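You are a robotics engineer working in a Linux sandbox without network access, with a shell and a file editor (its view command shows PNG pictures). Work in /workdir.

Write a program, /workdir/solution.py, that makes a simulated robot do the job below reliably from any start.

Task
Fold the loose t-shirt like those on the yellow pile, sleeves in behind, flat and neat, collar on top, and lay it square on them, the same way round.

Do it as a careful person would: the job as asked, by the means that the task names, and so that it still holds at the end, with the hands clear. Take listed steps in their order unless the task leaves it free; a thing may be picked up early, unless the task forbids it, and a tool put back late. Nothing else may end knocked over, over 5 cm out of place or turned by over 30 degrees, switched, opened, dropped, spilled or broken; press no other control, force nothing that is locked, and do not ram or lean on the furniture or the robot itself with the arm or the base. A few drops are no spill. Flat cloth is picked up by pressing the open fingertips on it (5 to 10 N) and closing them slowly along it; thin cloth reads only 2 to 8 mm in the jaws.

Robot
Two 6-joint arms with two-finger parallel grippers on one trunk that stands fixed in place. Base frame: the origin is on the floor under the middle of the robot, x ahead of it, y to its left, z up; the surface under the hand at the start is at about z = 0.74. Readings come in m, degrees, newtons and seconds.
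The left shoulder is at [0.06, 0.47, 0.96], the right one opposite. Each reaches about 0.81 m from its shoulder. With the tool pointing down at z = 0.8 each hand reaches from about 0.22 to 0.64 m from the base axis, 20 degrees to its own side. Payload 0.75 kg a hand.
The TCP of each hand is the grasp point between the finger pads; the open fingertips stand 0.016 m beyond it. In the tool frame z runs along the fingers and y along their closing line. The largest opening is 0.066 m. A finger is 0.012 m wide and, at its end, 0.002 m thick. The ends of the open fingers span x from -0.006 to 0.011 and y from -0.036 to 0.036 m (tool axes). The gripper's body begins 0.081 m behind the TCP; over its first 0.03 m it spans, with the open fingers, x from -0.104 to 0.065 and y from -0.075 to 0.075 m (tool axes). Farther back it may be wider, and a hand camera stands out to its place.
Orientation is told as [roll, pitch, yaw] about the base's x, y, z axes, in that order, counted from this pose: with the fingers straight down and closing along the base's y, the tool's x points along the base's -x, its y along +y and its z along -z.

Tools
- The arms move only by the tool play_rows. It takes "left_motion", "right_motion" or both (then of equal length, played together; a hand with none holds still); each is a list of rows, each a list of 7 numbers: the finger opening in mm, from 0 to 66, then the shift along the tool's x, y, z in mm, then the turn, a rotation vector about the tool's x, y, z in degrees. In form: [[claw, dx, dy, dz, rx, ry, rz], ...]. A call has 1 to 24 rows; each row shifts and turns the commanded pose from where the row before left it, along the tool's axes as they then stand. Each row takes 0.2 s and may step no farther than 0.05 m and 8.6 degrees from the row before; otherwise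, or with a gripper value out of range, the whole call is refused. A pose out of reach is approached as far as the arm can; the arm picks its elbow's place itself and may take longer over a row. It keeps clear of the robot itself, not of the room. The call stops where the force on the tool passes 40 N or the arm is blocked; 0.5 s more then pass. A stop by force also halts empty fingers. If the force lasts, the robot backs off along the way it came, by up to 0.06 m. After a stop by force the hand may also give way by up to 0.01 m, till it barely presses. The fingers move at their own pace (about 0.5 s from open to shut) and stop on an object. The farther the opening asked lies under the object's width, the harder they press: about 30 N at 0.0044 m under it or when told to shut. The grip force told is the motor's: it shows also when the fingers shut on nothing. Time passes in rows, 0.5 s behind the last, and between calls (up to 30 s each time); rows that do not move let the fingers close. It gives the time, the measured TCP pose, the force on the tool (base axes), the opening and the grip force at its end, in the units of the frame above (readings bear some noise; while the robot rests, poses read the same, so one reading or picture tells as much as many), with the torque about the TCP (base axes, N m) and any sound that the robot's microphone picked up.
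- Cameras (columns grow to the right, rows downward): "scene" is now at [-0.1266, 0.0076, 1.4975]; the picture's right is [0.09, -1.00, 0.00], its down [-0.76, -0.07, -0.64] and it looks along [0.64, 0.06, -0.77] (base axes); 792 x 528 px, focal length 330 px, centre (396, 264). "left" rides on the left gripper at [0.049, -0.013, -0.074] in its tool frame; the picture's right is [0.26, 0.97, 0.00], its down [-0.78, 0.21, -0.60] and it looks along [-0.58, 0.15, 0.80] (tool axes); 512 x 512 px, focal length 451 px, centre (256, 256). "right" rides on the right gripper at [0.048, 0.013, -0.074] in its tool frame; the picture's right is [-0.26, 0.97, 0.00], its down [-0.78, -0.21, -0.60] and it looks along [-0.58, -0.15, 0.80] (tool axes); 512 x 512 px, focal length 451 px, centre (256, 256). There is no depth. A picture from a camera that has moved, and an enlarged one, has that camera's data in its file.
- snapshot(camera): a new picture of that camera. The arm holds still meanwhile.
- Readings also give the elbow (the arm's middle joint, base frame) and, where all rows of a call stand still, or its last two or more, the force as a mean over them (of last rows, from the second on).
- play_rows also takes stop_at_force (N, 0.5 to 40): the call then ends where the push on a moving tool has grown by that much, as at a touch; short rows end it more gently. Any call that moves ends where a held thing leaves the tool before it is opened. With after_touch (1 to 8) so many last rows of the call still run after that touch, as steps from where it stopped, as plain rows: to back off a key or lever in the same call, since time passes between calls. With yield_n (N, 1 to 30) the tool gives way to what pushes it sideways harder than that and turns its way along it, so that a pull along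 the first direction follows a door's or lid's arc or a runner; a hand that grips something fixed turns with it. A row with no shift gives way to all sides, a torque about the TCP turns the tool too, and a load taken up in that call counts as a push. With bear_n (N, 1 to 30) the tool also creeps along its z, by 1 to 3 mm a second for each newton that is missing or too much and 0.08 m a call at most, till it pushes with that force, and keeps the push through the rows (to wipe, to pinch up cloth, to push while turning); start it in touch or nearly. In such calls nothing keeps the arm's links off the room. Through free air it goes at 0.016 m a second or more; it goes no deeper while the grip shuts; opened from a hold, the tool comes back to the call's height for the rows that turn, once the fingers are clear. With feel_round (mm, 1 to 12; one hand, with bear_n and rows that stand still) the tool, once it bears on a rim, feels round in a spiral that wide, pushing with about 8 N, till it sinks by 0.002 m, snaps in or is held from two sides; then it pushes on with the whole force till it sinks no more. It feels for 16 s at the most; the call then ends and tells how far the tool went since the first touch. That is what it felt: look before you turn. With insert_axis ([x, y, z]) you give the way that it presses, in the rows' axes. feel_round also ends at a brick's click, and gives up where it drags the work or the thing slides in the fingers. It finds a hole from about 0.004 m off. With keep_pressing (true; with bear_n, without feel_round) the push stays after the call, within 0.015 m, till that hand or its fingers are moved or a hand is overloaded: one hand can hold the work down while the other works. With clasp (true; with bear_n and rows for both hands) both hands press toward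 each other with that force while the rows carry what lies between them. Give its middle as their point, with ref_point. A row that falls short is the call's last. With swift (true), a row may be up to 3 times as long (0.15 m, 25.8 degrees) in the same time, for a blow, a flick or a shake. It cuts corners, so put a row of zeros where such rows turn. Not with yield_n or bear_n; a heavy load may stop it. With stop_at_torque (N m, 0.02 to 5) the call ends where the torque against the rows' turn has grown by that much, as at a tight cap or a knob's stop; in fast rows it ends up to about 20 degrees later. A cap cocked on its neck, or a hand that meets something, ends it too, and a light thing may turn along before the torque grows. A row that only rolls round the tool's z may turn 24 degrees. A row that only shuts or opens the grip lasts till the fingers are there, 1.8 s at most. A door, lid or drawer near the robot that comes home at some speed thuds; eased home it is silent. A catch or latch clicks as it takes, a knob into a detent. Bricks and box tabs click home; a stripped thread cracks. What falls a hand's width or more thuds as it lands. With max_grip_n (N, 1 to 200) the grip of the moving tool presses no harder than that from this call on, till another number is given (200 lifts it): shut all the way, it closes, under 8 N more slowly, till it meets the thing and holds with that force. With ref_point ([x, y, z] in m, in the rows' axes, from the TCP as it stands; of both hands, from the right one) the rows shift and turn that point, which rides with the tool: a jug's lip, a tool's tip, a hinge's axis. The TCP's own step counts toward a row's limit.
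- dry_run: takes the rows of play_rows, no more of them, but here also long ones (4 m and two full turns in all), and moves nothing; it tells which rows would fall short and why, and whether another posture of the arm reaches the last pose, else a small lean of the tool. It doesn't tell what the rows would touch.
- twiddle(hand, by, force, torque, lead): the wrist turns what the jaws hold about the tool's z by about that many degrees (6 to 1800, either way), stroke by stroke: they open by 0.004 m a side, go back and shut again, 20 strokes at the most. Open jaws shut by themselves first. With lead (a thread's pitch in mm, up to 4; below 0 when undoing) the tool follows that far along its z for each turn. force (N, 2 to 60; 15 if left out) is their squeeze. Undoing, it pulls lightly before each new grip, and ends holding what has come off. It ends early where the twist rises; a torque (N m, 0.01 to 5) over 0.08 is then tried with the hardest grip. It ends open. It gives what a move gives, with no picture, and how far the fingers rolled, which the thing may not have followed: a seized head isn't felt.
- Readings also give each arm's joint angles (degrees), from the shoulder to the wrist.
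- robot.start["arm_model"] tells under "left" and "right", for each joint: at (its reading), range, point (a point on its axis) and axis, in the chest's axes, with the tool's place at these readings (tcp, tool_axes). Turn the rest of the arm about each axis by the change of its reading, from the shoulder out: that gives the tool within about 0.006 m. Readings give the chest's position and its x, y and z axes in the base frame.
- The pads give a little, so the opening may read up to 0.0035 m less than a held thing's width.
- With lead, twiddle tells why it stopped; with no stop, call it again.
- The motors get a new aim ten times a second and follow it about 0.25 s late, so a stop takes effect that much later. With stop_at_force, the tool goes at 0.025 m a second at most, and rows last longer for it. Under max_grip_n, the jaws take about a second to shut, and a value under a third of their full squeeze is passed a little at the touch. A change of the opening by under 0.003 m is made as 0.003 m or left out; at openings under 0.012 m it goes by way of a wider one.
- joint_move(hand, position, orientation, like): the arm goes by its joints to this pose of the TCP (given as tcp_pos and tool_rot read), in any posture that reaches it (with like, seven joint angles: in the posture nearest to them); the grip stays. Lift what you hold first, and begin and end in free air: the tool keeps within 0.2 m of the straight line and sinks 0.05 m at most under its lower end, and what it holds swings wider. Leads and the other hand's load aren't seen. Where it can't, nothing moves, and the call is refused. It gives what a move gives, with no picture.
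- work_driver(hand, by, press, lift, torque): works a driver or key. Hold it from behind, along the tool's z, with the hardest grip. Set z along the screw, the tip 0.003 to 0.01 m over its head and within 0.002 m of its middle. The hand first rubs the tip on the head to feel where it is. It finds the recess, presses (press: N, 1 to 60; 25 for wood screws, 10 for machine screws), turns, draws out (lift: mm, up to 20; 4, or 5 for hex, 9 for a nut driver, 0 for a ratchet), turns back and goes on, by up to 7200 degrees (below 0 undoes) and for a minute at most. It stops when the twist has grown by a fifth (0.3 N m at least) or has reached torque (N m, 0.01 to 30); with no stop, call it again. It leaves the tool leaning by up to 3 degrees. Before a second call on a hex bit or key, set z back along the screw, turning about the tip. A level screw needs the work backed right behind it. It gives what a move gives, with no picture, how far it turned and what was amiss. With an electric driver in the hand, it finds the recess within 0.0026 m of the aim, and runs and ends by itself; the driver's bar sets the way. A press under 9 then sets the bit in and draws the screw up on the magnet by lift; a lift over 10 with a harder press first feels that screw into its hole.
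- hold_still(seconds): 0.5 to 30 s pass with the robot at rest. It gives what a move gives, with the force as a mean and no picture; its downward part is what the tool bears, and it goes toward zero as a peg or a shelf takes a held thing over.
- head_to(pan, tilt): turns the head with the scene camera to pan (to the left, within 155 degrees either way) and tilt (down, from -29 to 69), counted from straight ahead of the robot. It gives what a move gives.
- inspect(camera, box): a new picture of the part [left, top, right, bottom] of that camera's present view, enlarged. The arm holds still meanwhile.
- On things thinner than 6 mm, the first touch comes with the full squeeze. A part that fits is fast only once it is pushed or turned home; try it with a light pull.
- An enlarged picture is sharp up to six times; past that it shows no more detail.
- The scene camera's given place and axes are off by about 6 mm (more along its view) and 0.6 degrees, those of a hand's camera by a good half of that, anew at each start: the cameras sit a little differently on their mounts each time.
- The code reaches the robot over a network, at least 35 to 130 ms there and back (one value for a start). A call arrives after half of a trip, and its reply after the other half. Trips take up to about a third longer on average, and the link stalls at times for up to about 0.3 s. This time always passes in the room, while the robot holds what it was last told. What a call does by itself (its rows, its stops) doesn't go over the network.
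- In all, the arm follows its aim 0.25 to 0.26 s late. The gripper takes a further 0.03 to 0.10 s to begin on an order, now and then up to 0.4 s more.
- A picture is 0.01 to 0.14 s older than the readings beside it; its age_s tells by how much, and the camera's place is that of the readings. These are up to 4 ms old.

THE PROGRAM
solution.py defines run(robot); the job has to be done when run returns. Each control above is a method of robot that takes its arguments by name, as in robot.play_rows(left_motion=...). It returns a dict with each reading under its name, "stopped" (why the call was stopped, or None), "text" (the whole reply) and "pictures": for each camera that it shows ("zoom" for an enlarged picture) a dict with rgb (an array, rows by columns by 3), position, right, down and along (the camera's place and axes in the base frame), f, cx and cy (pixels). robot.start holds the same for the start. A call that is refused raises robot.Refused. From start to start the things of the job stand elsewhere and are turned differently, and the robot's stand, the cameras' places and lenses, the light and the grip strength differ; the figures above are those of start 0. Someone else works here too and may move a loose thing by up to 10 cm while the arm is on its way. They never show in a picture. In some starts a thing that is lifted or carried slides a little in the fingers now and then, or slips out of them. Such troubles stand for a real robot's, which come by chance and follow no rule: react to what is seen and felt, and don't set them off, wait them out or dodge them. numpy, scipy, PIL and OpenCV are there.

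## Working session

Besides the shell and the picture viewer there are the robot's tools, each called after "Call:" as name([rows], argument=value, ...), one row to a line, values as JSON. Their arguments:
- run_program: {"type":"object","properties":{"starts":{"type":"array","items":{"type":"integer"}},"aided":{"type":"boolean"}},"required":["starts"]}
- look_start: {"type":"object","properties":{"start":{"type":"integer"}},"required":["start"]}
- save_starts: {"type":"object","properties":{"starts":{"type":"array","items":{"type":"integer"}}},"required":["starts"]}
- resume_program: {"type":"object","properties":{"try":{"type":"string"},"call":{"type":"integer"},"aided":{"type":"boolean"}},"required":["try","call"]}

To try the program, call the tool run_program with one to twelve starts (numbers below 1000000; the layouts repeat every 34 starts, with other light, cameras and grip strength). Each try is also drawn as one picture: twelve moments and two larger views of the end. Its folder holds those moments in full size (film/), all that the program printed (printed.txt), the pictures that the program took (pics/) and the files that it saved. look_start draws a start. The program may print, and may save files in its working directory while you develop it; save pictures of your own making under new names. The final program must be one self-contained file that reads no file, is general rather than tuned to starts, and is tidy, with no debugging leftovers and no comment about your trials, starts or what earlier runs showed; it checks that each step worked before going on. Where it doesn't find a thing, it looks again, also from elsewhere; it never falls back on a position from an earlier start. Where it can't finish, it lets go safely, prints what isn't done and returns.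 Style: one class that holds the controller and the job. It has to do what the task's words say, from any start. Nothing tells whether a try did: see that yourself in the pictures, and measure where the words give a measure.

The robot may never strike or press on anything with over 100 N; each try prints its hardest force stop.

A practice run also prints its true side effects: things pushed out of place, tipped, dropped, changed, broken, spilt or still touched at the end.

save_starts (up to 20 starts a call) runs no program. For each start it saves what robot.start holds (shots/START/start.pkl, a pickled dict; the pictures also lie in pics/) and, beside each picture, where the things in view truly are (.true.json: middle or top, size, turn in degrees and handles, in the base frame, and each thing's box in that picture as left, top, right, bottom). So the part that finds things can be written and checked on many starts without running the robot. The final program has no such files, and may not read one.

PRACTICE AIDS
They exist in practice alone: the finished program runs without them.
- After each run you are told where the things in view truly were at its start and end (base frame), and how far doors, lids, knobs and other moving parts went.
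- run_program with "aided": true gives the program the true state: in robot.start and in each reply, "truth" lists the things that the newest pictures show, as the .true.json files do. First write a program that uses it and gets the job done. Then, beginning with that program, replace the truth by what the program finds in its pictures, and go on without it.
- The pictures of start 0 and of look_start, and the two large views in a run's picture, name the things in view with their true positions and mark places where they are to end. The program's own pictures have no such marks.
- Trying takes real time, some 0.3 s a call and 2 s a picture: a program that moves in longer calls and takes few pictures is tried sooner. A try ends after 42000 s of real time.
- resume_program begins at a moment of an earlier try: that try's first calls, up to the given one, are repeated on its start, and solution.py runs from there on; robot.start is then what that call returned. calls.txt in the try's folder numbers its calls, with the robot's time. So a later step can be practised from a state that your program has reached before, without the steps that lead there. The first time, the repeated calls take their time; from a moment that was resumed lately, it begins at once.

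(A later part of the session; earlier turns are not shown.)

View /workdir/view/starts0.png

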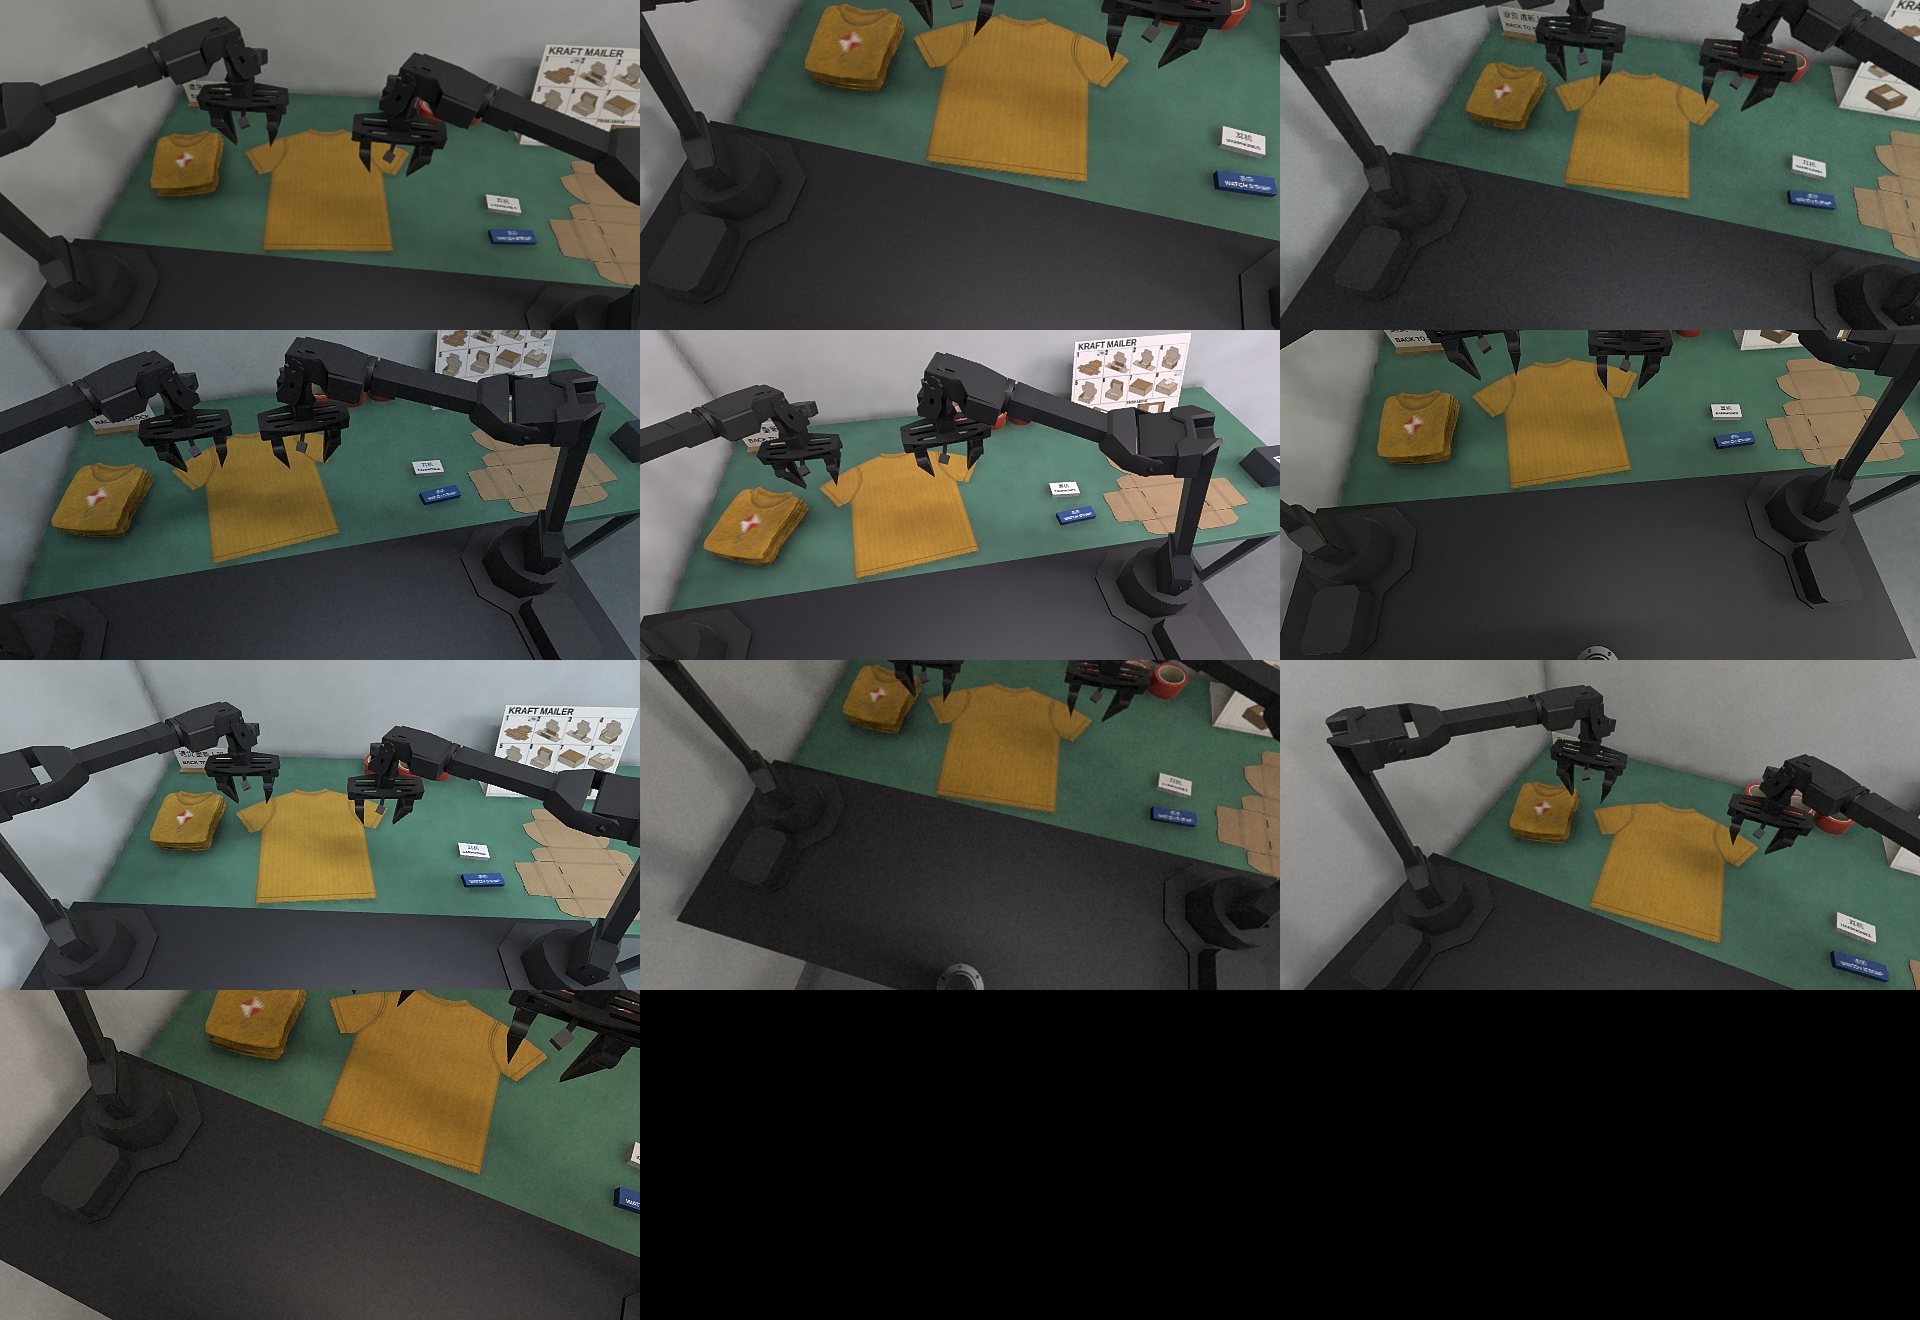

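View /workdir/view/starts1.png

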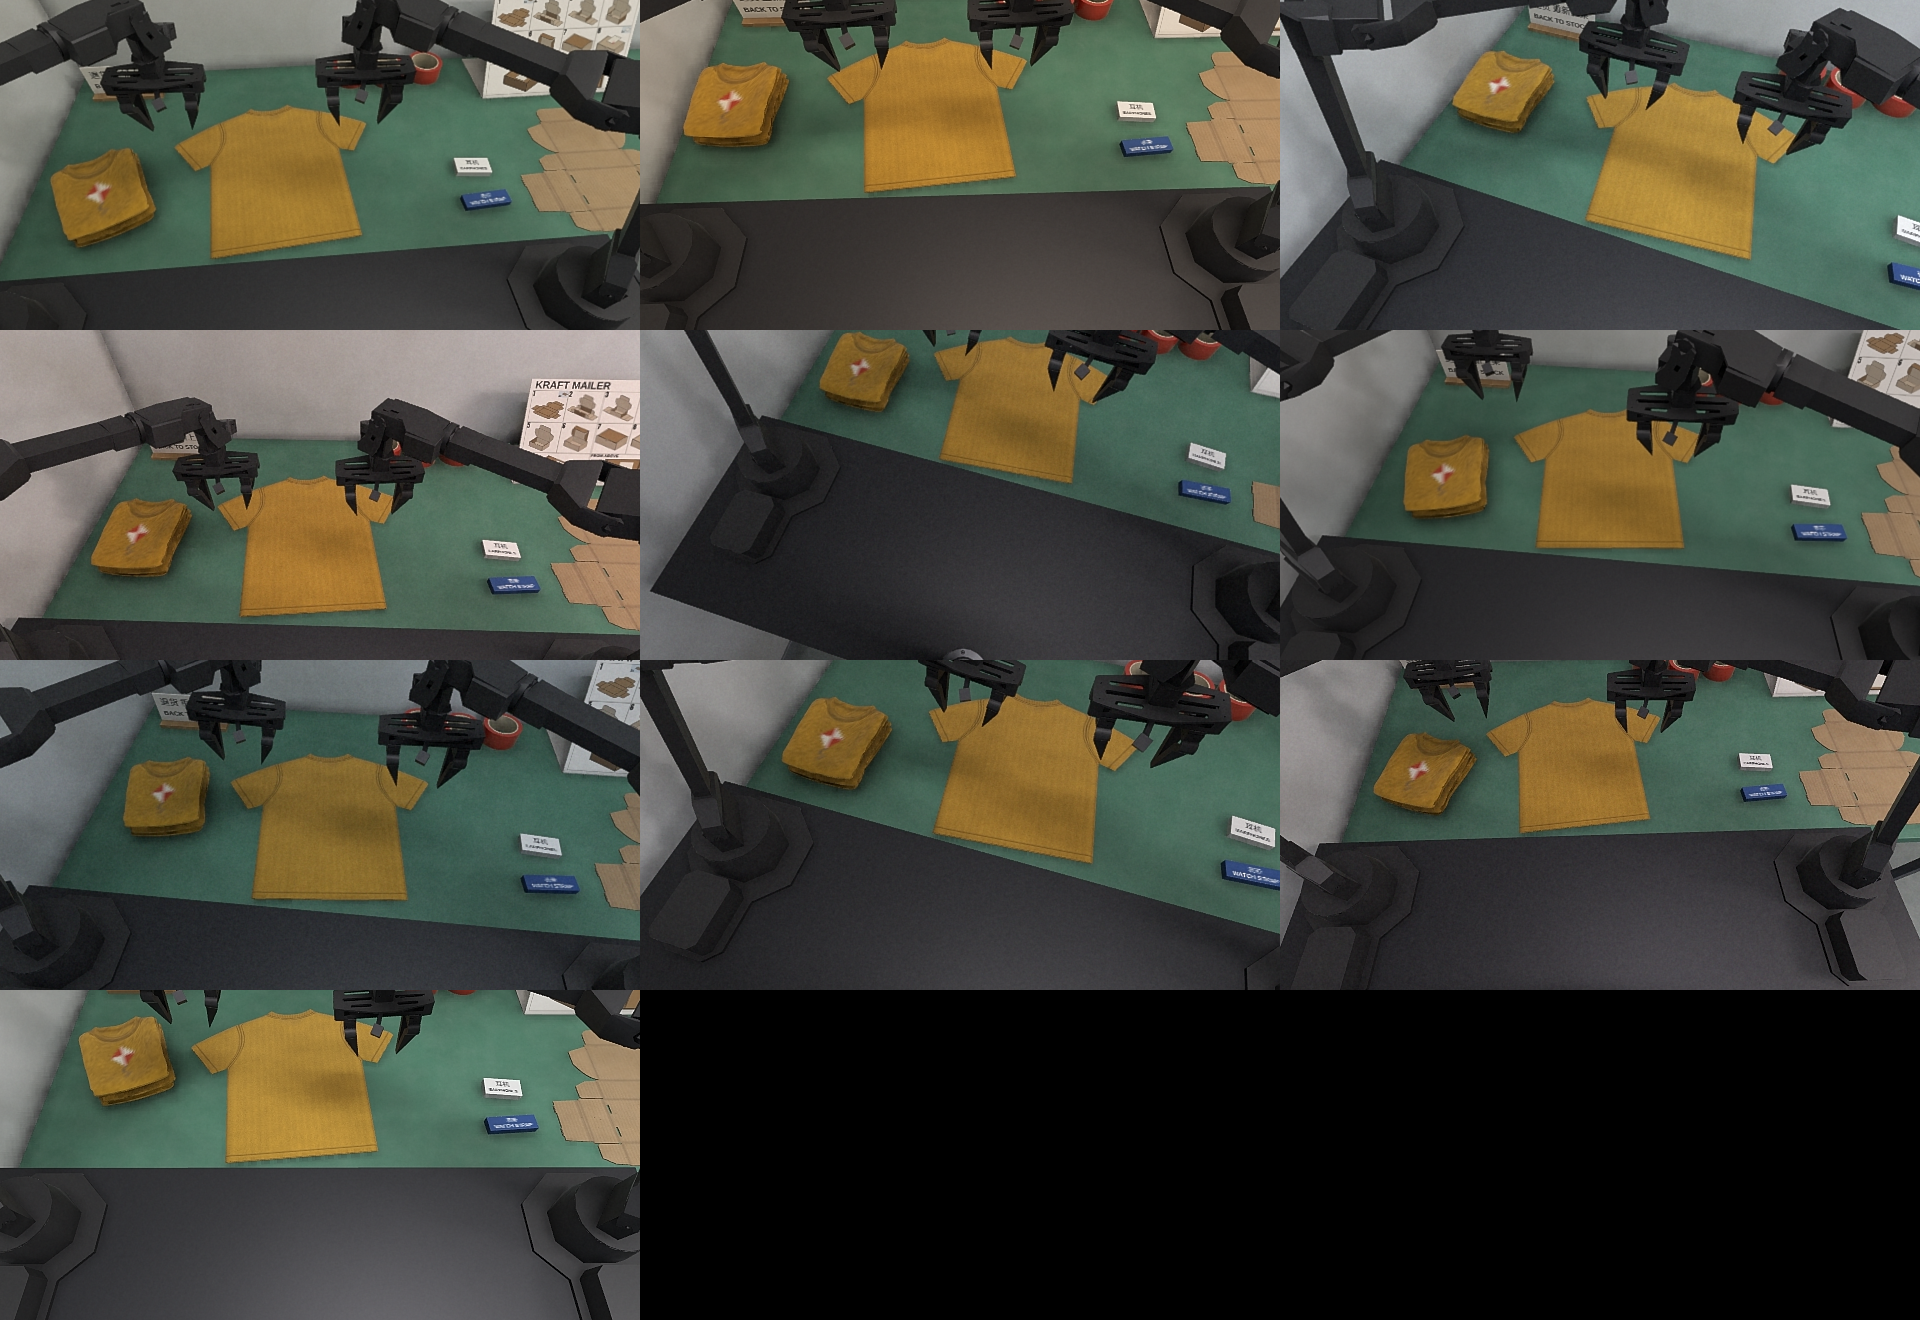

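```bash
cd /workdir; python3 -c "
import json,pickle
for s in range(20):
    d=pickle.load(open(f'shots/{s}/start.pkl','rb'))
    p=d['pictures']['scene']
    print(s,d['left_tcp_pos'],d['right_tcp_pos'],d['head pan, tilt'],p['position'],p['f'],d['pictures']['left']['f'],d['chest position'], d['arm_model']['left']['point'][1])
names={}
for s in range(20):
  for c in ['scene','left','right']:
    for t in json.load(open(f'shots/{s}/pics/000_{c}.true.json'))['things']:
        names.setdefault(t['name'],t)
for k,v in names.items(): print(v)
from PIL import Image
d=pickle.load(open('shots/11/start.pkl','rb'))
Image.fromarray(d['pictures']['scene']['rgb']).crop((100,100,500,310)).resize((1600,840),Image.LANCZOS).save('view/a.png')
"

```

```text
0 [0.3043, 0.182, 1.0701] [0.2765, -0.0867, 1.0495] [5.4, 50.1] [-0.1266  0.0076  1.4975] 329.9 450.9 [0.0001, -0.0001, 0.96] [0.06, 0.47, 0.0]
1 [0.3227, 0.1461, 1.0421] [0.3295, -0.1301, 1.0379] [13.0, 62.5] [-0.1413  0.0152  1.4794] 411.2 450.9 [0.0001, 0.0, 0.9601] [0.06, 0.47, 0.0]
2 [0.3205, 0.1506, 1.0481] [0.33, -0.1286, 1.0385] [13.2, 59.7] [-0.1389  0.016   1.4849] 315.2 450.9 [0.0001, 0.0001, 0.9599] [0.06, 0.47, 0.0]
3 [0.3239, 0.1436, 1.0155] [0.2825, -0.0642, 1.0323] [-10.5, 55.7] [-0.1335 -0.0136  1.4899] 318.2 450.9 [-0.0002, -0.0, 0.9599] [0.06, 0.47, 0.0]
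4 [0.3592, 0.2145, 0.9933] [0.2805, -0.0718, 1.0664] [-9.3, 52.5] [-0.1297 -0.0126  1.4942] 309.9 450.9 [0.0001, 0.0001, 0.9599] [0.06, 0.47, 0.0]
5 [0.3249, 0.1417, 1.0588] [0.3371, -0.1091, 0.9933] [-5.2, 66.6] [-0.1462 -0.0055  1.477 ] 303.3 450.9 [0.0, 0.0, 0.96] [0.06, 0.47, 0.0]
6 [0.3738, 0.1876, 1.0088] [0.3351, -0.1137, 0.9898] [2.3, 50.9] [-0.1272  0.0032  1.4964] 298.9 450.9 [-0.0001, 0.0, 0.96] [0.06, 0.47, 0.0]
7 [0.3524, 0.2247, 0.9814] [0.3977, -0.1273, 0.9676] [15.4, 67.3] [-0.149   0.016   1.4763] 298.6 450.9 [-0.0, 0.0001, 0.96] [0.06, 0.47, 0.0]
8 [0.345, 0.2372, 1.0274] [0.3987, -0.1254, 0.9675] [21.8, 49.7] [-0.1317  0.03    1.4981] 323.2 450.9 [0.0002, -0.0002, 0.96] [0.06, 0.47, 0.0]
9 [0.3221, 0.1484, 1.0444] [0.2728, -0.0984, 1.0628] [24.4, 66.5] [-0.1512  0.0253  1.4771] 400.5 450.9 [-0.0001, -0.0001, 0.96] [0.06, 0.47, 0.0]
10 [0.3615, 0.2106, 1.0284] [0.3349, -0.1158, 1.0442] [-5.1, 52.3] [-0.1289 -0.0069  1.4945] 379.2 450.9 [-0.0001, -0.0001, 0.9601] [0.06, 0.47, 0.0]
11 [0.3203, 0.1521, 1.0464] [0.3375, -0.1077, 1.0265] [-1.8, 61.0] [-0.1386 -0.0023  1.4833] 385.6 450.9 [0.0001, -0.0, 0.96] [0.06, 0.47, 0.0]
12 [0.3224, 0.146, 1.0274] [0.3427, -0.0867, 0.9949] [19.6, 55.0] [-0.1359  0.0254  1.4908] 408.4 450.9 [-0.0, 0.0, 0.9601] [0.06, 0.47, 0.0]
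13 [0.3661, 0.2023, 0.9799] [0.3434, -0.0862, 0.9957] [2.2, 47.9] [-0.1243  0.0032  1.5007] 356.7 450.9 [-0.0002, 0.0001, 0.9598] [0.06, 0.47, 0.0]
14 [0.3679, 0.1986, 0.9768] [0.2834, -0.0601, 1.0321] [16.8, 67.6] [-0.1499  0.0172  1.4759] 331.7 450.9 [-0.0002, -0.0002, 0.96] [0.06, 0.47, 0.0]
15 [0.4247, 0.2591, 1.0133] [0.2808, -0.0683, 1.0446] [5.6, 56.6] [-0.1337  0.0071  1.4888] 368.3 450.9 [0.0, 0.0001, 0.9601] [0.06, 0.47, 0.0]
16 [0.371, 0.1937, 1.028] [0.3395, -0.1015, 1.0306] [6.2, 53.9] [-0.1307  0.0083  1.4923] 390.7 450.9 [-0.0, 0.0, 0.9599] [0.06, 0.47, 0.0]
17 [0.3214, 0.15, 1.0147] [0.27, -0.1048, 1.0607] [17.8, 61.1] [-0.1421  0.0209  1.4831] 400.3 450.9 [0.0, 0.0001, 0.96] [0.06, 0.47, 0.0]
18 [0.3951, 0.2552, 0.9876] [0.3381, -0.1049, 0.9974] [-1.9, 63.7] [-0.1421 -0.0022  1.4802] 330.1 450.9 [-0.0, -0.0, 0.9597] [0.06, 0.47, 0.0]
19 [0.3883, 0.2153, 0.9993] [0.3382, -0.1034, 0.979] [0.2, 63.3] [-1.4160e-01  2.0000e-04  1.4806e+00] 380.6 450.9 [-0.0001, 0.0001, 0.9599] [0.06, 0.47, 0.0]
{'name': 'loose t-shirt', 'centre': [0.479, 0.049, 0.742], 'corners': [[0.234, 0.194, 0.742], [0.263, -0.138, 0.742], [0.616, -0.193, 0.743], [0.572, 0.31, 0.743]], 'top_z': 0.748, 'own_corners': [[0.263, -0.138, 0.742], [0.234, 0.194, 0.742], [0.572, 0.31, 0.743], [0.616, -0.193, 0.743]], 'lies_open': 1.0, 'neck': [0.681, 0.066, 0.742], 'box': [321, 219, 485, 341]}
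{'name': 'folded t-shirt', 'centre': [0.484, 0.467, 0.792], 'size': [0.189, 0.229, 0.021], 'yaw': -77.0, 'tilt': 0, 'foot_top_z': [0.782, 0.802], 'box': [226, 221, 296, 279]}
{'name': 'watch strap box', 'centre': [0.328, -0.442, 0.748], 'size': [0.11, 0.036, 0.017], 'yaw': -86.0, 'tilt': 0, 'foot_top_z': [0.74, 0.757], 'box': [649, 260, 714, 288]}
{'name': 'earphone box', 'centre': [0.428, -0.442, 0.748], 'size': [0.085, 0.046, 0.017], 'yaw': -95.0, 'tilt': 0, 'foot_top_z': [0.74, 0.757], 'box': [654, 216, 701, 248]}
```

View /workdir/view/a.png

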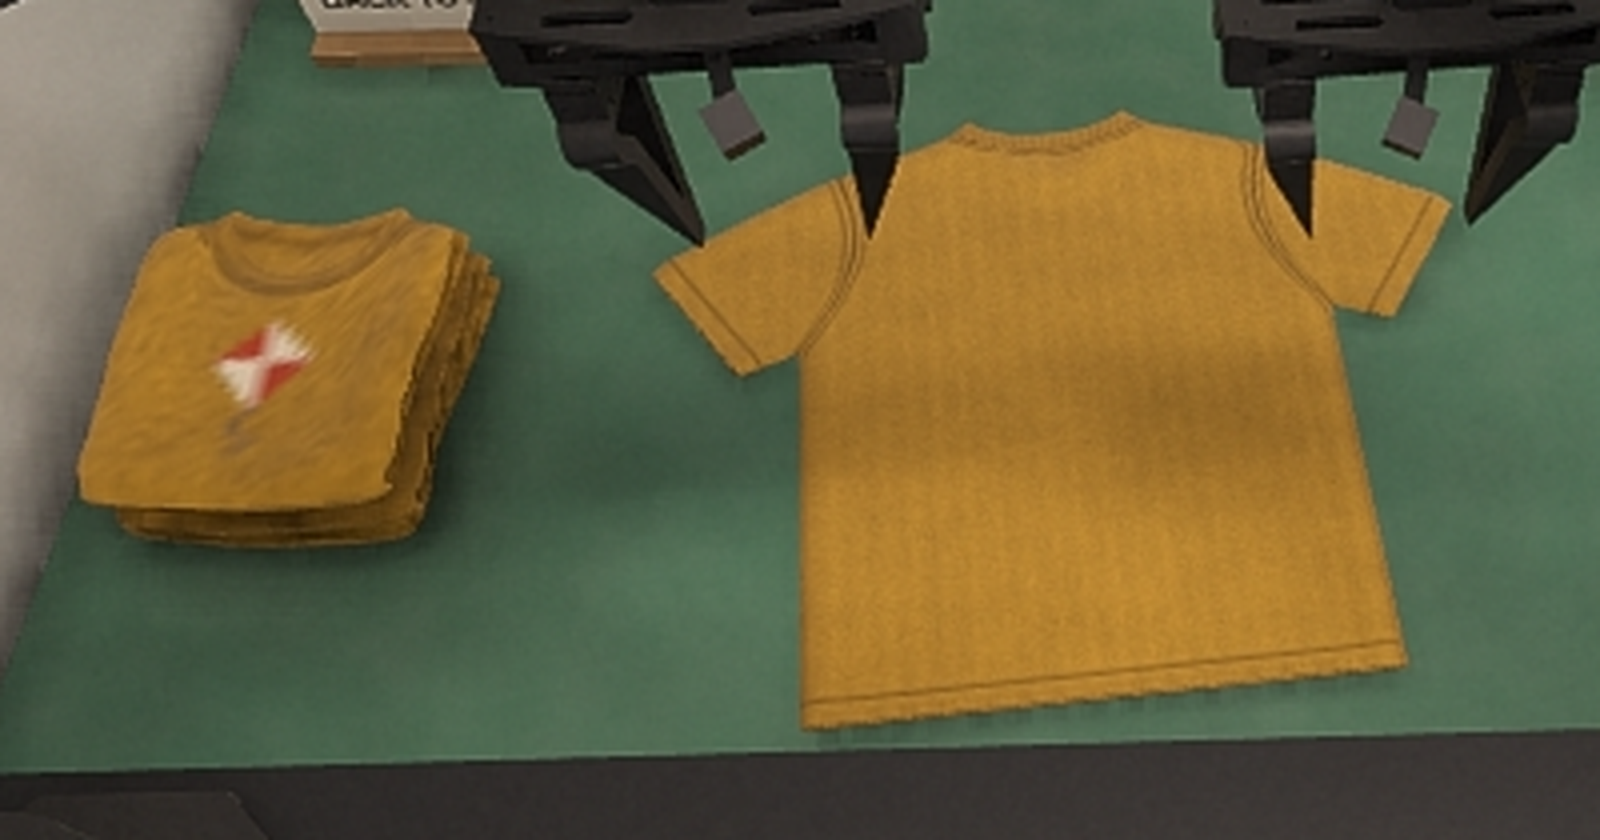

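```bash
mkdir -p /workdir/dev && cd /workdir/dev && cat > lib.py <<'EOF'
import time, pickle
import numpy as np
import cv2
from scipy.spatial.transform import Rotation as Rot, Slerp

R0 = np.diag([-1.0, 1.0, -1.0])
SH = {'left': np.array([0.06, 0.47, 0.96]), 'right': np.array([0.06, -0.47, 0.96])}
HANDS = ('left', 'right')
np.set_printoptions(precision=4, suppress=True, linewidth=200)

def rpy2R(rpy):
    return Rot.from_euler('xyz', rpy, degrees=True).as_matrix() @ R0
def R2rpy(R):
    return Rot.from_matrix(R @ R0).as_euler('xyz', degrees=True)
def rv(axis, deg):
    a = np.array(axis, float)
    return Rot.from_rotvec(a / np.linalg.norm(a) * np.radians(deg)).as_matrix()
def tool(yaw, lean=0.0, roll=0.0):
    """yaw about z; lean>0 tips fingers toward the yawed +x."""
    return rv([0,0,1], yaw) @ rv([0,1,0], -lean) @ rv([1,0,0], roll) @ R0

class Bot:
    def __init__(s, robot):
        s.r = robot
        s.last = robot.start
        s.cmd = {h: s.pose(h) for h in HANDS}
        s.gap = {h: (66.0 if robot.start[h+'_finger_gap'] > 0.06 else (0.0 if robot.start[h+'_finger_force']>3 else 1000*robot.start[h+'_finger_gap'])) for h in HANDS}
        s.t0 = time.time()
        s.n = 0
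    def pose(s, h):
        return np.array(s.last[h + '_tcp_pos'], float), rpy2R(s.last[h + '_tool_rot'])
    def log(s, tag, hands=HANDS):
        l = s.last
        out = f"[{tag}] t={l['time']:.1f} real={time.time()-s.t0:.0f} stop={l['stopped']}"
        for h in hands:
            p, R = s.pose(h)
            out += f"\n   {h[0]} p={p} err={1000*(p-s.cmd[h][0]).round(4)} rerr={np.degrees(Rot.from_matrix(R@s.cmd[h][1].T).as_rotvec()).round(1)} F={l[h+'_wrist_force']} gap={l[h+'_finger_gap']} g={l[h+'_finger_force']}"
        print(out, flush=True)
    def truth(s):
        for t in s.last.get('truth', []) or []:
            if 'loose' in t['name']: print('   truth', {k: v for k, v in t.items() if k not in ('box','name')})
    def play(s, paths, **kw):
        """paths: hand -> list of (p, R, gap), one per row"""
        n = len(next(iter(paths.values())))
        for i in range(0, n, 24):
            args = {}
            for h, path in paths.items():
                p, R = s.cmd[h]
                rows = []
                for q, Q, g in path[i:i+24]:
                    d = R.T @ (q - p) * 1000
                    w = np.degrees(Rot.from_matrix(R.T @ Q).as_rotvec())
                    rows.append([float(g), *map(float, d), *map(float, w)])
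                    p, R = q, Q
                    s.gap[h] = g
                s.cmd[h] = (np.array(p), R)
                args[h + '_motion'] = rows
            s.last = s.r.play_rows(**args, **kw)
            if s.last['stopped']:
                print('STOPPED', s.last['stopped'])
                for h in paths: s.cmd[h] = s.pose(h)
                break
        return s.last
    def line(s, goals, step=0.04, turn=8.0, nmin=1, start=None):
        n = nmin
        st = start or {h: (*s.cmd[h], s.gap[h]) for h in goals}
        G = {}
        for h, (q, Q, g) in goals.items():
            p, R, g0 = st[h]
            q = p if q is None else np.array(q, float); Q = R if Q is None else Q; g = g0 if g is None else g
            G[h] = (q, Q, g)
            n = max(n, int(np.ceil(np.linalg.norm(q - p) / step)), int(np.ceil(np.degrees(Rot.from_matrix(R.T @ Q).magnitude()) / turn)))
        paths = {}
        for h, (q, Q, g) in G.items():
            p, R, g0 = st[h]
            w = Rot.from_matrix(R.T @ Q).as_rotvec()
            paths[h] = [(p + (q - p) * k / n, R @ Rot.from_rotvec(w * k / n).as_matrix(), g0 + (g - g0) * k / n) for k in range(1, n + 1)]
        return paths
    def move(s, step=0.04, turn=8.0, nmin=1, kw=None, **goals):
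        return s.play(s.line(goals, step, turn, nmin), **(kw or {}))
    def via(s, seq, step=0.04, turn=8.0, **kw):
        st = {h: (*s.cmd[h], s.gap[h]) for h in seq[0]}
        paths = {h: [] for h in seq[0]}
        for goals in seq:
            P = s.line(goals, step, turn, start=st)
            for h in P:
                paths[h] += P[h]; st[h] = P[h][-1]
        return s.play(paths, **kw)
    def snap(s, cam, name=None, box=None):
        r = s.r.inspect(camera=cam, box=box) if box else s.r.snapshot(camera=cam)
        pic = r['pictures']['zoom' if box else cam]
        s.last = {**s.last, **r}
        if name:
            pickle.dump({'pic': pic, 'read': {k: v for k, v in r.items() if k != 'pictures'}}, open(name + '.pkl', 'wb'))
        return pic

def proj(pic, P):
    d = np.asarray(P, float) - pic['position']
    z = d @ pic['along']
    return np.stack([pic['cx'] + pic['f'] * (d @ pic['right']) / z, pic['cy'] + pic['f'] * (d @ pic['down']) / z], -1)
EOF
cat > e1.py <<'EOF'
def run(robot):
    b = Bot(robot)
    b.log('start'); b.truth()
    b.move(left=([0.30,0.62,1.05], tool(0), 66), right=([0.30,-0.40,1.05], tool(0), 66))
    b.log('park'); print(b.last['text']); print(b.last.keys())
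    b.last = robot.head_to(pan=12, tilt=50); print(b.last['text'], b.last.get('pictures',{}).keys())
    pic = b.snap('scene','s0'); b.log('snap'); b.truth()
    pic = b.snap('scene','z0', box=[230,160,590,400]); b.log('zoom'); print({k:(v.shape if k=='rgb' else v) for k,v in pic.items()})
    p = np.array([0.28,0.165,0.80])
    b.move(left=(p+[0,0,0.1], tool(0), 40)); b.log('above')
    b.move(left=(p, None, None)); b.log('above')
    b.move(left=(p-[0,0,0.025], None, None),step=0.01); b.log('near')
    b.snap('left','l0')
    b.move(left=(None,None,None), nmin=8, kw=dict(bear_n=7)); b.log('bear'); print(b.last['text'])
    b.snap('left','l1')
    b.move(left=(None,None,0), nmin=12, kw=dict(bear_n=7)); b.log('close'); print(b.last['text'])
    b.snap('left','l2')
    b.cmd['left']=b.pose('left')
    b.move(left=(b.cmd['left'][0]+[0,0,0.06],None,0), step=0.01); b.log('lift')
    b.snap('left','l3'); b.truth()
    b.snap('scene','z1', box=[230,160,590,400]); b.truth()
EOF
cat lib.py e1.py > ../solution.py
```

```text
(no output)
```

Call:
run_program(starts=[0], aided=true)

```text
start 0: the program ran to its end; ended at 19 s after 15 calls; force stops 1, the hardest at 44 N; side effects: kid tee is still touched; picture: runs/002_start0/film.png
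truly, at the start (base frame, m): loose t-shirt middle [0.479, 0.049, 0.742], its own corners (two of the hem, then the upper outer ends) [[0.263, -0.138, 0.742], [0.234, 0.194, 0.742], [0.572, 0.31, 0.743], [0.616, -0.193, 0.743]], the middle of its top edge [0.681, 0.066, 0.742], 100% lying open; folded t-shirt middle [0.484, 0.467, 0.792], turned -77.0 degrees; folded t-shirt middle [0.49, 0.464, 0.771], turned -76.0 degrees
truly, at the end (base frame, m): loose t-shirt middle [0.46, 0.065, 0.746], its own corners (two of the hem, then the upper outer ends) [[0.23, -0.099, 0.742], [0.232, 0.184, 0.767], [0.562, 0.316, 0.742], [0.578, -0.184, 0.743]], the middle of its top edge [0.663, 0.069, 0.742], 100% lying open; watch strap box middle [0.328, -0.442, 0.748], turned -86.0 degrees; earphone box middle [0.428, -0.442, 0.748], turned -95.0 degrees; folded t-shirt middle [0.49, 0.464, 0.771], turned -76.0 degrees; folded t-shirt middle [0.484, 0.467, 0.792], turned -77.0 degrees; folded t-shirt middle [0.494, 0.473, 0.75], turned -78.0 degrees; kraft mailer left inner wall middle [0.343, -0.587, 0.741], turned to 0.0 degrees (shut 90.0, open 0.0); kraft mailer left wall top middle [0.343, -0.618, 0.741], turned to 0.0 degrees (shut 90.0, open 0.0); kraft mailer left outer wall middle [0.343, -0.65, 0.741], turned to -0.0 degrees (shut 90.0, open 0.0); kraft mailer left front ear middle [0.257, -0.656, 0.741], turned to -0.0 degrees (shut 90.0, open 0.0); kraft mailer left back ear middle [0.429, -0.656, 0.741], turned to 0.0 degrees (shut 90.0, open 0.0)
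truly, parts that move: kraft mailer left inner wall turns from 90 (shut) to 0 (open) degrees: 0 at the start, 0 to 0 on the way, 0 at the end; kraft mailer left wall top turns from 90 (shut) to 0 (open) degrees: 0 at the start, 0 to 0 on the way, 0 at the end; kraft mailer left outer wall turns from 90 (shut) to 0 (open) degrees: -0 at the start, -0 to -0 on the way, -0 at the end; kraft mailer left front ear turns from 90 (shut) to 0 (open) degrees: -0 at the start, -0 to -0 on the way, -0 at the end; kraft mailer left back ear turns from 90 (shut) to 0 (open) degrees: 0 at the start, 0 to 0 on the way, 0 at the end

right_torque: [0.03, 0.02, 0.02]
right_finger_gap: 0.0661
right_finger_force: 0.0
right_joint angles: [22.5, -18.5, 0.0, 111.2, 0.5, 87.7, 21.6]
right_elbow: [0.024, -0.4852, 1.2633]
left joints allow a turn about the tool's z of: [230.0, -120.0]
chest position: [-0.0001, -0.0001, 0.96]
chest axes: [[1.0, 0.0, 0.0002], [0.0, 1.0, 0.0001], [-0.0002, -0.0001, 1.0]]
head pan, tilt: [12.1, 50.1]
stops so far: 1, the hardest at 44 N
[close] t=16.6 real=216 stop=None
   l p=[0.2817 0.1679 0.7571] err=[  1.7   2.9 -17.9] rerr=[ 0.5 -0.7 -0.1] F=[0.1, 0.7, 11.2] gap=0.0035 g=30.2
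   r p=[ 0.2996 -0.3691  1.0497] err=[2.1 2.  1.9] rerr=[ 0.1 -0.4  0.2] F=[-1.9, -1.7, -1.0] gap=0.0661 g=0.1
time: 16.6
left_tcp_pos: [0.2817, 0.1679, 0.7571]
left_tool_rot: [0.5, -0.7, -0.1]
left_wrist_force: [0.1, 0.7, 11.2]
left_mean force: [0.0, 0.02, 9.62]
left_torque: [0.02, 0.11, -0.02]
left_finger_gap: 0.0035
left_finger_force: 30.2
left_joint angles: [54.2, 28.2, 0.0, 114.8, -1.3, 37.1, 55.1]
left_elbow: [0.1739, 0.3131, 1.196]
right_tcp_pos: [0.2996, -0.3691, 1.0497]
right_tool_rot: [0.3, 0.5, 0.8]
right_wrist_force: [-1.9, -1.7, -1.0]
right_mean force: [-1.73, -0.92, -0.7]
right_torque: [0.01, -0.02, 0.03]
right_finger_gap: 0.0661
right_finger_force: 0.1
right_joint angles: [22.5, -18.5, 0.0, 111.1, 0.5, 87.7, 21.6]
right_elbow: [0.024, -0.4852, 1.2633]
left joints allow a turn about the tool's z of: [230.0, -120.0]
chest position: [-0.0, -0.0001, 0.96]
chest axes: [[1.0, 0.0, 0.0001], [0.0, 1.0, 0.0], [-0.0001, 0.0, 1.0]]
head pan, tilt: [12.1, 50.1]
stops so far: 1, the hardest at 44 N
[lift] t=18.6 real=266 stop=None
   l p=[0.2761 0.1767 0.7998] err=[ -5.6   8.8 -17.3] rerr=[ 2.2  1.5 -0.1] F=[-0.4, 0.7, -4.2] gap=0.0035 g=30.1
   r p=[ 0.2997 -0.369   1.0498] err=[2.2 2.1 2. ] rerr=[ 0.1 -0.4  0.2] F=[-2.2, -1.2, -0.7] gap=0.0661 g=0.0
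   truth {'centre': [0.46, 0.065, 0.746], 'corners': [[0.232, 0.184, 0.767], [0.23, -0.099, 0.742], [0.578, -0.184, 0.743], [0.562, 0.316, 0.742]], 'top_z': 0.799, 'own_corners': [[0.23, -0.099, 0.742], [0.232, 0.184, 0.767], [0.562, 0.316, 0.742], [0.578, -0.184, 0.743]], 'lies_open': 1.0, 'neck': [0.663, 0.069, 0.742]}
   truth {'centre': [0.46, 0.065, 0.746], 'corners': [[0.232, 0.184, 0.767], [0.23, -0.099, 0.742], [0.578, -0.184, 0.743], [0.562, 0.316, 0.742]], 'top_z': 0.799, 'own_corners': [[0.23, -0.099, 0.742], [0.232, 0.184, 0.767], [0.562, 0.316, 0.742], [0.578, -0.184, 0.743]], 'lies_open': 1.0, 'neck': [0.663, 0.069, 0.742]}
```

```bash
cd /workdir; ls runs runs/002_start0 runs/002_start0/pics runs/002_start0/film; grep -v -E "^(left_|right_|chest|head|time)" runs/002_start0/printed.txt | cut -c1-400; cat runs/002_start0/calls.txt | cut -c1-200
```

```text
runs:
002_start0

runs/002_start0:
calls.txt
film
film.png
l0.pkl
l1.pkl
l2.pkl
l3.pkl
pics
printed.txt
s0.pkl
solution.py
z0.pkl
z1.pkl

runs/002_start0/film:
00_0s.png
01_0s.png
02_4s.png
03_4s.png
04_4s.png
05_10s.png
06_10s.png
07_17s.png
08_17s.png
09_17s.png
10_19s.png
11_19s.png

runs/002_start0/pics:
000_left.json
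000_left.png
000_right.json
000_right.png
000_scene.json
000_scene.png
003_scene.json
003_scene.png
004_zoom.json
004_zoom.png
009_left.json
009_left.png
011_left.json
011_left.png
014_left.json
014_left.png
016_left.json
016_left.png
017_zoom.json
017_zoom.png
[start] t=0.0 real=0 stop=None
   l p=[0.3043 0.182  1.0701] err=[0. 0. 0.] rerr=[0. 0. 0.] F=[0.9, -0.1, 0.2] gap=0.0661 g=0.0
   r p=[ 0.2765 -0.0867  1.0495] err=[0. 0. 0.] rerr=[0. 0. 0.] F=[0.1, 0.4, 0.7] gap=0.0661 g=0.1
   truth {'centre': [0.479, 0.049, 0.742], 'corners': [[0.234, 0.194, 0.742], [0.263, -0.138, 0.742], [0.616, -0.193, 0.743], [0.572, 0.31, 0.743]], 'top_z': 0.748, 'own_corners': [[0.263, -0.138, 0.742], [0.234, 0.194, 0.742], [0.572, 0.31, 0.743], [0.616, -0.193, 0.743]], 'lies_open': 1.0, 'neck': [0.681, 0.066, 0.742]}
STOPPED stopped in row 11 (left hand): the force on the tool passed its limit at 44 N (the readings are from after the stop); the commanded pose is now the measured one
[park] t=3.0 real=8 stop=stopped in row 11 (left hand): the force on the tool passed its limit at 44 N (the readings are from after the stop); the commanded pose is now the measured one
   l p=[0.299  0.5718 1.0504] err=[0. 0. 0.] rerr=[0. 0. 0.] F=[1.0, 0.2, -0.3] gap=0.0661 g=0.0
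   r p=[ 0.2975 -0.3711  1.0478] err=[0. 0. 0.] rerr=[0. 0. 0.] F=[-4.5, -1.6, -2.7] gap=0.0661 g=0.0
left joints allow a turn about the tool's z of: [150.0, -200.0]
right joints allow a turn about the tool's z of: [150.0, -190.0]
stops so far: 1, the hardest at 44 N
stopped in row 11 (left hand): the force on the tool passed its limit at 44 N (the readings are from after the stop); the commanded pose is now the measured one
dict_keys(['stopped', 'text', 'time', 'left_tcp_pos', 'left_tool_rot', 'left_wrist_force', 'left_torque', 'left_finger_gap', 'left_finger_force', 'left_joint angles', 'left_elbow', 'right_tcp_pos', 'right_tool_rot', 'right_wrist_force', 'right_torque', 'right_finger_gap', 'right_finger_force', 'right_joint angles', 'right_elbow', "left joints allow a turn about the tool's z of", "right joints allo
stops so far: 1, the hardest at 44 N dict_keys([])
[snap] t=4.2 real=13 stop=None
   l p=[0.2989 0.5719 1.0503] err=[-0.1  0.1 -0.1] rerr=[0.1 0.1 0. ] F=[0.7, -0.6, -0.9] gap=0.0661 g=0.0
   r p=[ 0.2977 -0.3702  1.0479] err=[0.2 0.9 0.1] rerr=[ 0.  -0.1  0.2] F=[-3.8, -2.0, -1.5] gap=0.0661 g=0.0
   truth {'centre': [0.479, 0.049, 0.742], 'corners': [[0.234, 0.194, 0.742], [0.263, -0.138, 0.742], [0.616, -0.193, 0.743], [0.572, 0.31, 0.743]], 'top_z': 0.748, 'own_corners': [[0.263, -0.138, 0.742], [0.234, 0.194, 0.742], [0.572, 0.31, 0.743], [0.616, -0.193, 0.743]], 'lies_open': 1.0, 'neck': [0.681, 0.066, 0.742]}
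[zoom] t=4.2 real=14 stop=None
   l p=[0.2989 0.5719 1.0503] err=[-0.1  0.1 -0.1] rerr=[0.1 0.1 0. ] F=[0.7, -0.6, -0.9] gap=0.0661 g=0.0
   r p=[ 0.2977 -0.3702  1.0479] err=[0.2 0.9 0.1] rerr=[ 0.  -0.1  0.2] F=[-3.8, -2.0, -1.5] gap=0.0661 g=0.0
{'position': array([-0.128 ,  0.0169,  1.4975]), 'right': array([ 0.2093, -0.9778,  0.    ]), 'down': array([-0.7496, -0.1605, -0.6421]), 'along': array([ 0.6279,  0.1345, -0.7666]), 'f': 725.7, 'cx': 365.2, 'cy': 228.8, 'age_s': 0.038, 'rgb': (528, 792, 3)}
[above] t=7.7 real=22 stop=None
   l p=[0.2767 0.1715 0.8959] err=[-3.3  6.5 -4.1] rerr=[ 1.2 -0.  -0.1] F=[-3.0, 3.8, -0.1] gap=0.0388 g=0.0
   r p=[ 0.2984 -0.3696  1.0487] err=[0.9 1.5 0.9] rerr=[ 0.1 -0.2  0.2] F=[-3.4, -1.9, -1.5] gap=0.0661 g=0.0
[above] t=9.0 real=26 stop=None
   l p=[0.2795 0.1681 0.7988] err=[-0.5  3.1 -1.2] rerr=[ 0.7 -0.3  0. ] F=[0.9, -1.3, 0.8] gap=0.0388 g=0.0
   r p=[ 0.2986 -0.3694  1.0489] err=[1.1 1.7 1.1] rerr=[ 0.1 -0.3  0.2] F=[-3.0, -1.7, -2.6] gap=0.0661 g=0.1
[near] t=10.2 real=29 stop=None
   l p=[0.2801 0.1677 0.7741] err=[ 0.1  2.7 -0.9] rerr=[ 0.7 -0.3  0. ] F=[0.1, -1.5, 2.2] gap=0.0388 g=0.1
   r p=[ 0.2988 -0.3693  1.0491] err=[1.3 1.8 1.3] rerr=[ 0.1 -0.3  0.2] F=[-2.2, -2.1, -1.0] gap=0.0661 g=0.0
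[bear] t=12.5 real=78 stop=None
   l p=[0.2815 0.1666 0.7569] err=[  1.5   1.6 -18.1] rerr=[ 0.2 -0.6  0. ] F=[-1.8, 2.0, 19.3] gap=0.0392 g=1.0
   r p=[ 0.2992 -0.3693  1.0494] err=[1.7 1.8 1.6] rerr=[ 0.1 -0.4  0.2] F=[-2.4, -0.9, -1.6] gap=0.0661 g=0.0
left joints allow a turn about the tool's z of: [230.0, -120.0]
stops so far: 1, the hardest at 44 N
[close] t=16.6 real=216 stop=None
   l p=[0.2817 0.1679 0.7571] err=[  1.7   2.9 -17.9] rerr=[ 0.5 -0.7 -0.1] F=[0.1, 0.7, 11.2] gap=0.0035 g=30.2
   r p=[ 0.2996 -0.3691  1.0497] err=[2.1 2.  1.9] rerr=[ 0.1 -0.4  0.2] F=[-1.9, -1.7, -1.0] gap=0.0661 g=0.1
left joints allow a turn about the tool's z of: [230.0, -120.0]
stops so far: 1, the hardest at 44 N
[lift] t=18.6 real=266 stop=None
   l p=[0.2761 0.1767 0.7998] err=[ -5.6   8.8 -17.3] rerr=[ 2.2  1.5 -0.1] F=[-0.4, 0.7, -4.2] gap=0.0035 g=30.1
   r p=[ 0.2997 -0.369   1.0498] err=[2.2 2.1 2. ] rerr=[ 0.1 -0.4  0.2] F=[-2.2, -1.2, -0.7] gap=0.0661 g=0.0
   truth {'centre': [0.46, 0.065, 0.746], 'corners': [[0.232, 0.184, 0.767], [0.23, -0.099, 0.742], [0.578, -0.184, 0.743], [0.562, 0.316, 0.742]], 'top_z': 0.799, 'own_corners': [[0.23, -0.099, 0.742], [0.232, 0.184, 0.767], [0.562, 0.316, 0.742], [0.578, -0.184, 0.743]], 'lies_open': 1.0, 'neck': [0.663, 0.069, 0.742]}
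   truth {'centre': [0.46, 0.065, 0.746], 'corners': [[0.232, 0.184, 0.767], [0.23, -0.099, 0.742], [0.578, -0.184, 0.743], [0.562, 0.316, 0.742]], 'top_z': 0.799, 'own_corners': [[0.23, -0.099, 0.742], [0.232, 0.184, 0.767], [0.562, 0.316, 0.742], [0.578, -0.184, 0.743]], 'lies_open': 1.0, 'neck': [0.663, 0.069, 0.742]}
1 3.0 s play_rows
2 4.2 s head_to
3 4.3 s snapshot
4 4.4 s inspect
5 7.7 s play_rows
6 9.0 s play_rows
7 10.2 s play_rows
8 10.3 s snapshot
9 12.5 s play_rows
10 12.6 s snapshot
11 16.6 s play_rows
12 16.8 s snapshot
13 18.6 s play_rows
14 18.7 s snapshot
15 18.8 s inspect
```

View /workdir/runs/002_start0/film.png

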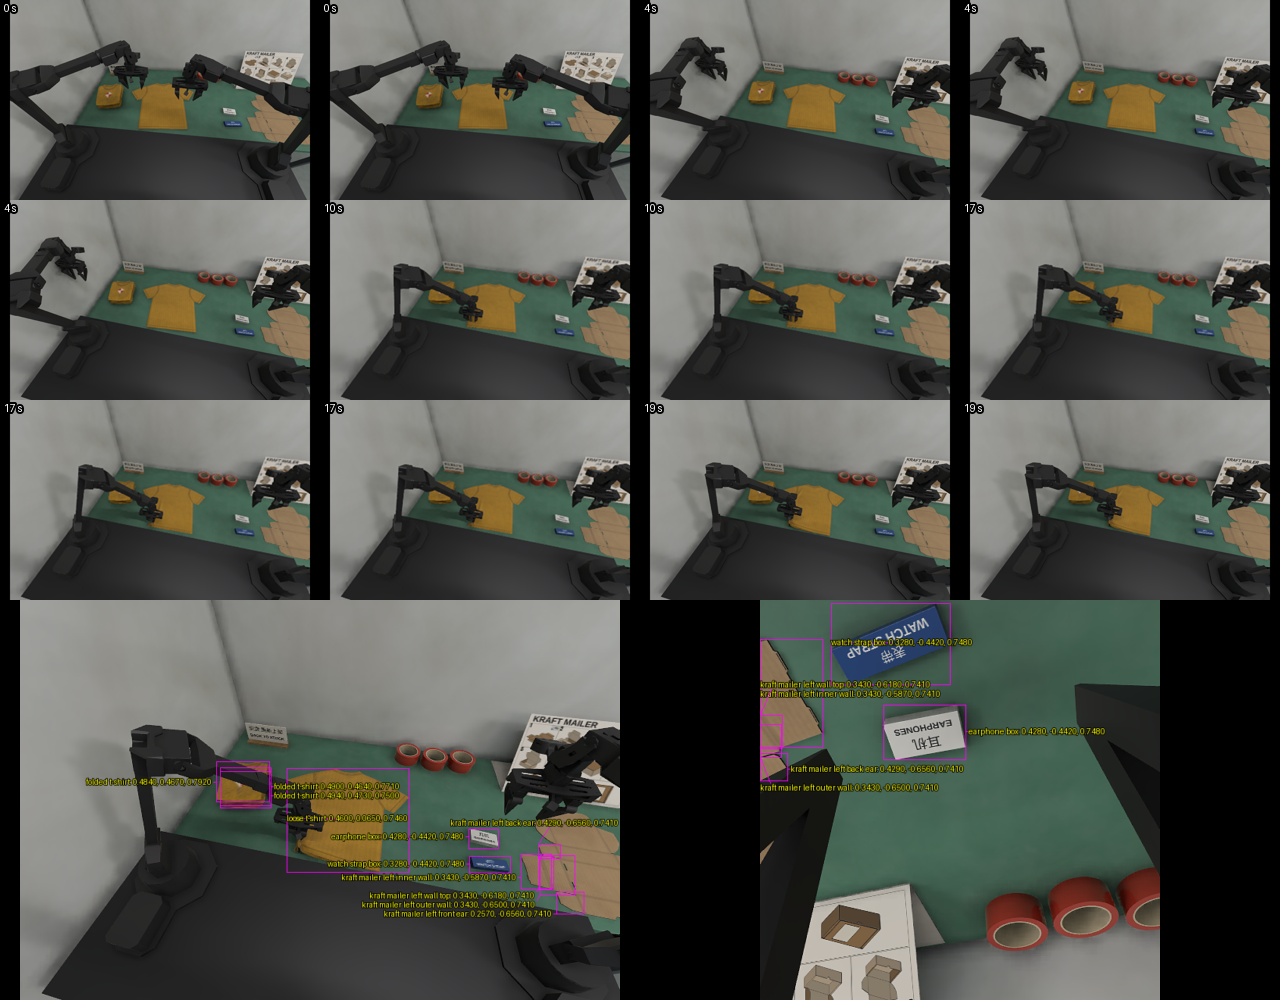

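```bash
cd /workdir; cat > dev/mont.py <<'EOF'
import sys
from PIL import Image, ImageDraw
def mont(files, out, cols=3, h=480):
    ims=[Image.open(f).convert('RGB') for f in files]
    ims=[i.resize((int(i.width*h/i.height),h),Image.LANCZOS) for i in ims]
    rows=[ims[i:i+cols] for i in range(0,len(ims),cols)]
    W=max(sum(i.width for i in r) for r in rows)
    M=Image.new('RGB',(W,h*len(rows)))
    k=0
    for j,r in enumerate(rows):
        x=0
        for i in r:
            M.paste(i,(x,j*h)); ImageDraw.Draw(M).text((x+4,j*h+4),files[k].split('/')[-1],fill=(255,255,0)); x+=i.width; k+=1
    M.save(out)
if __name__=='__main__':
    mont(sys.argv[4:], sys.argv[1], int(sys.argv[2]), int(sys.argv[3]))
EOF
P=runs/002_start0/pics; python3 dev/mont.py view/a.png 3 480 $P/004_zoom.png $P/009_left.png $P/011_left.png $P/017_zoom.png $P/014_left.png $P/016_left.png
```

```text
(no output)
```

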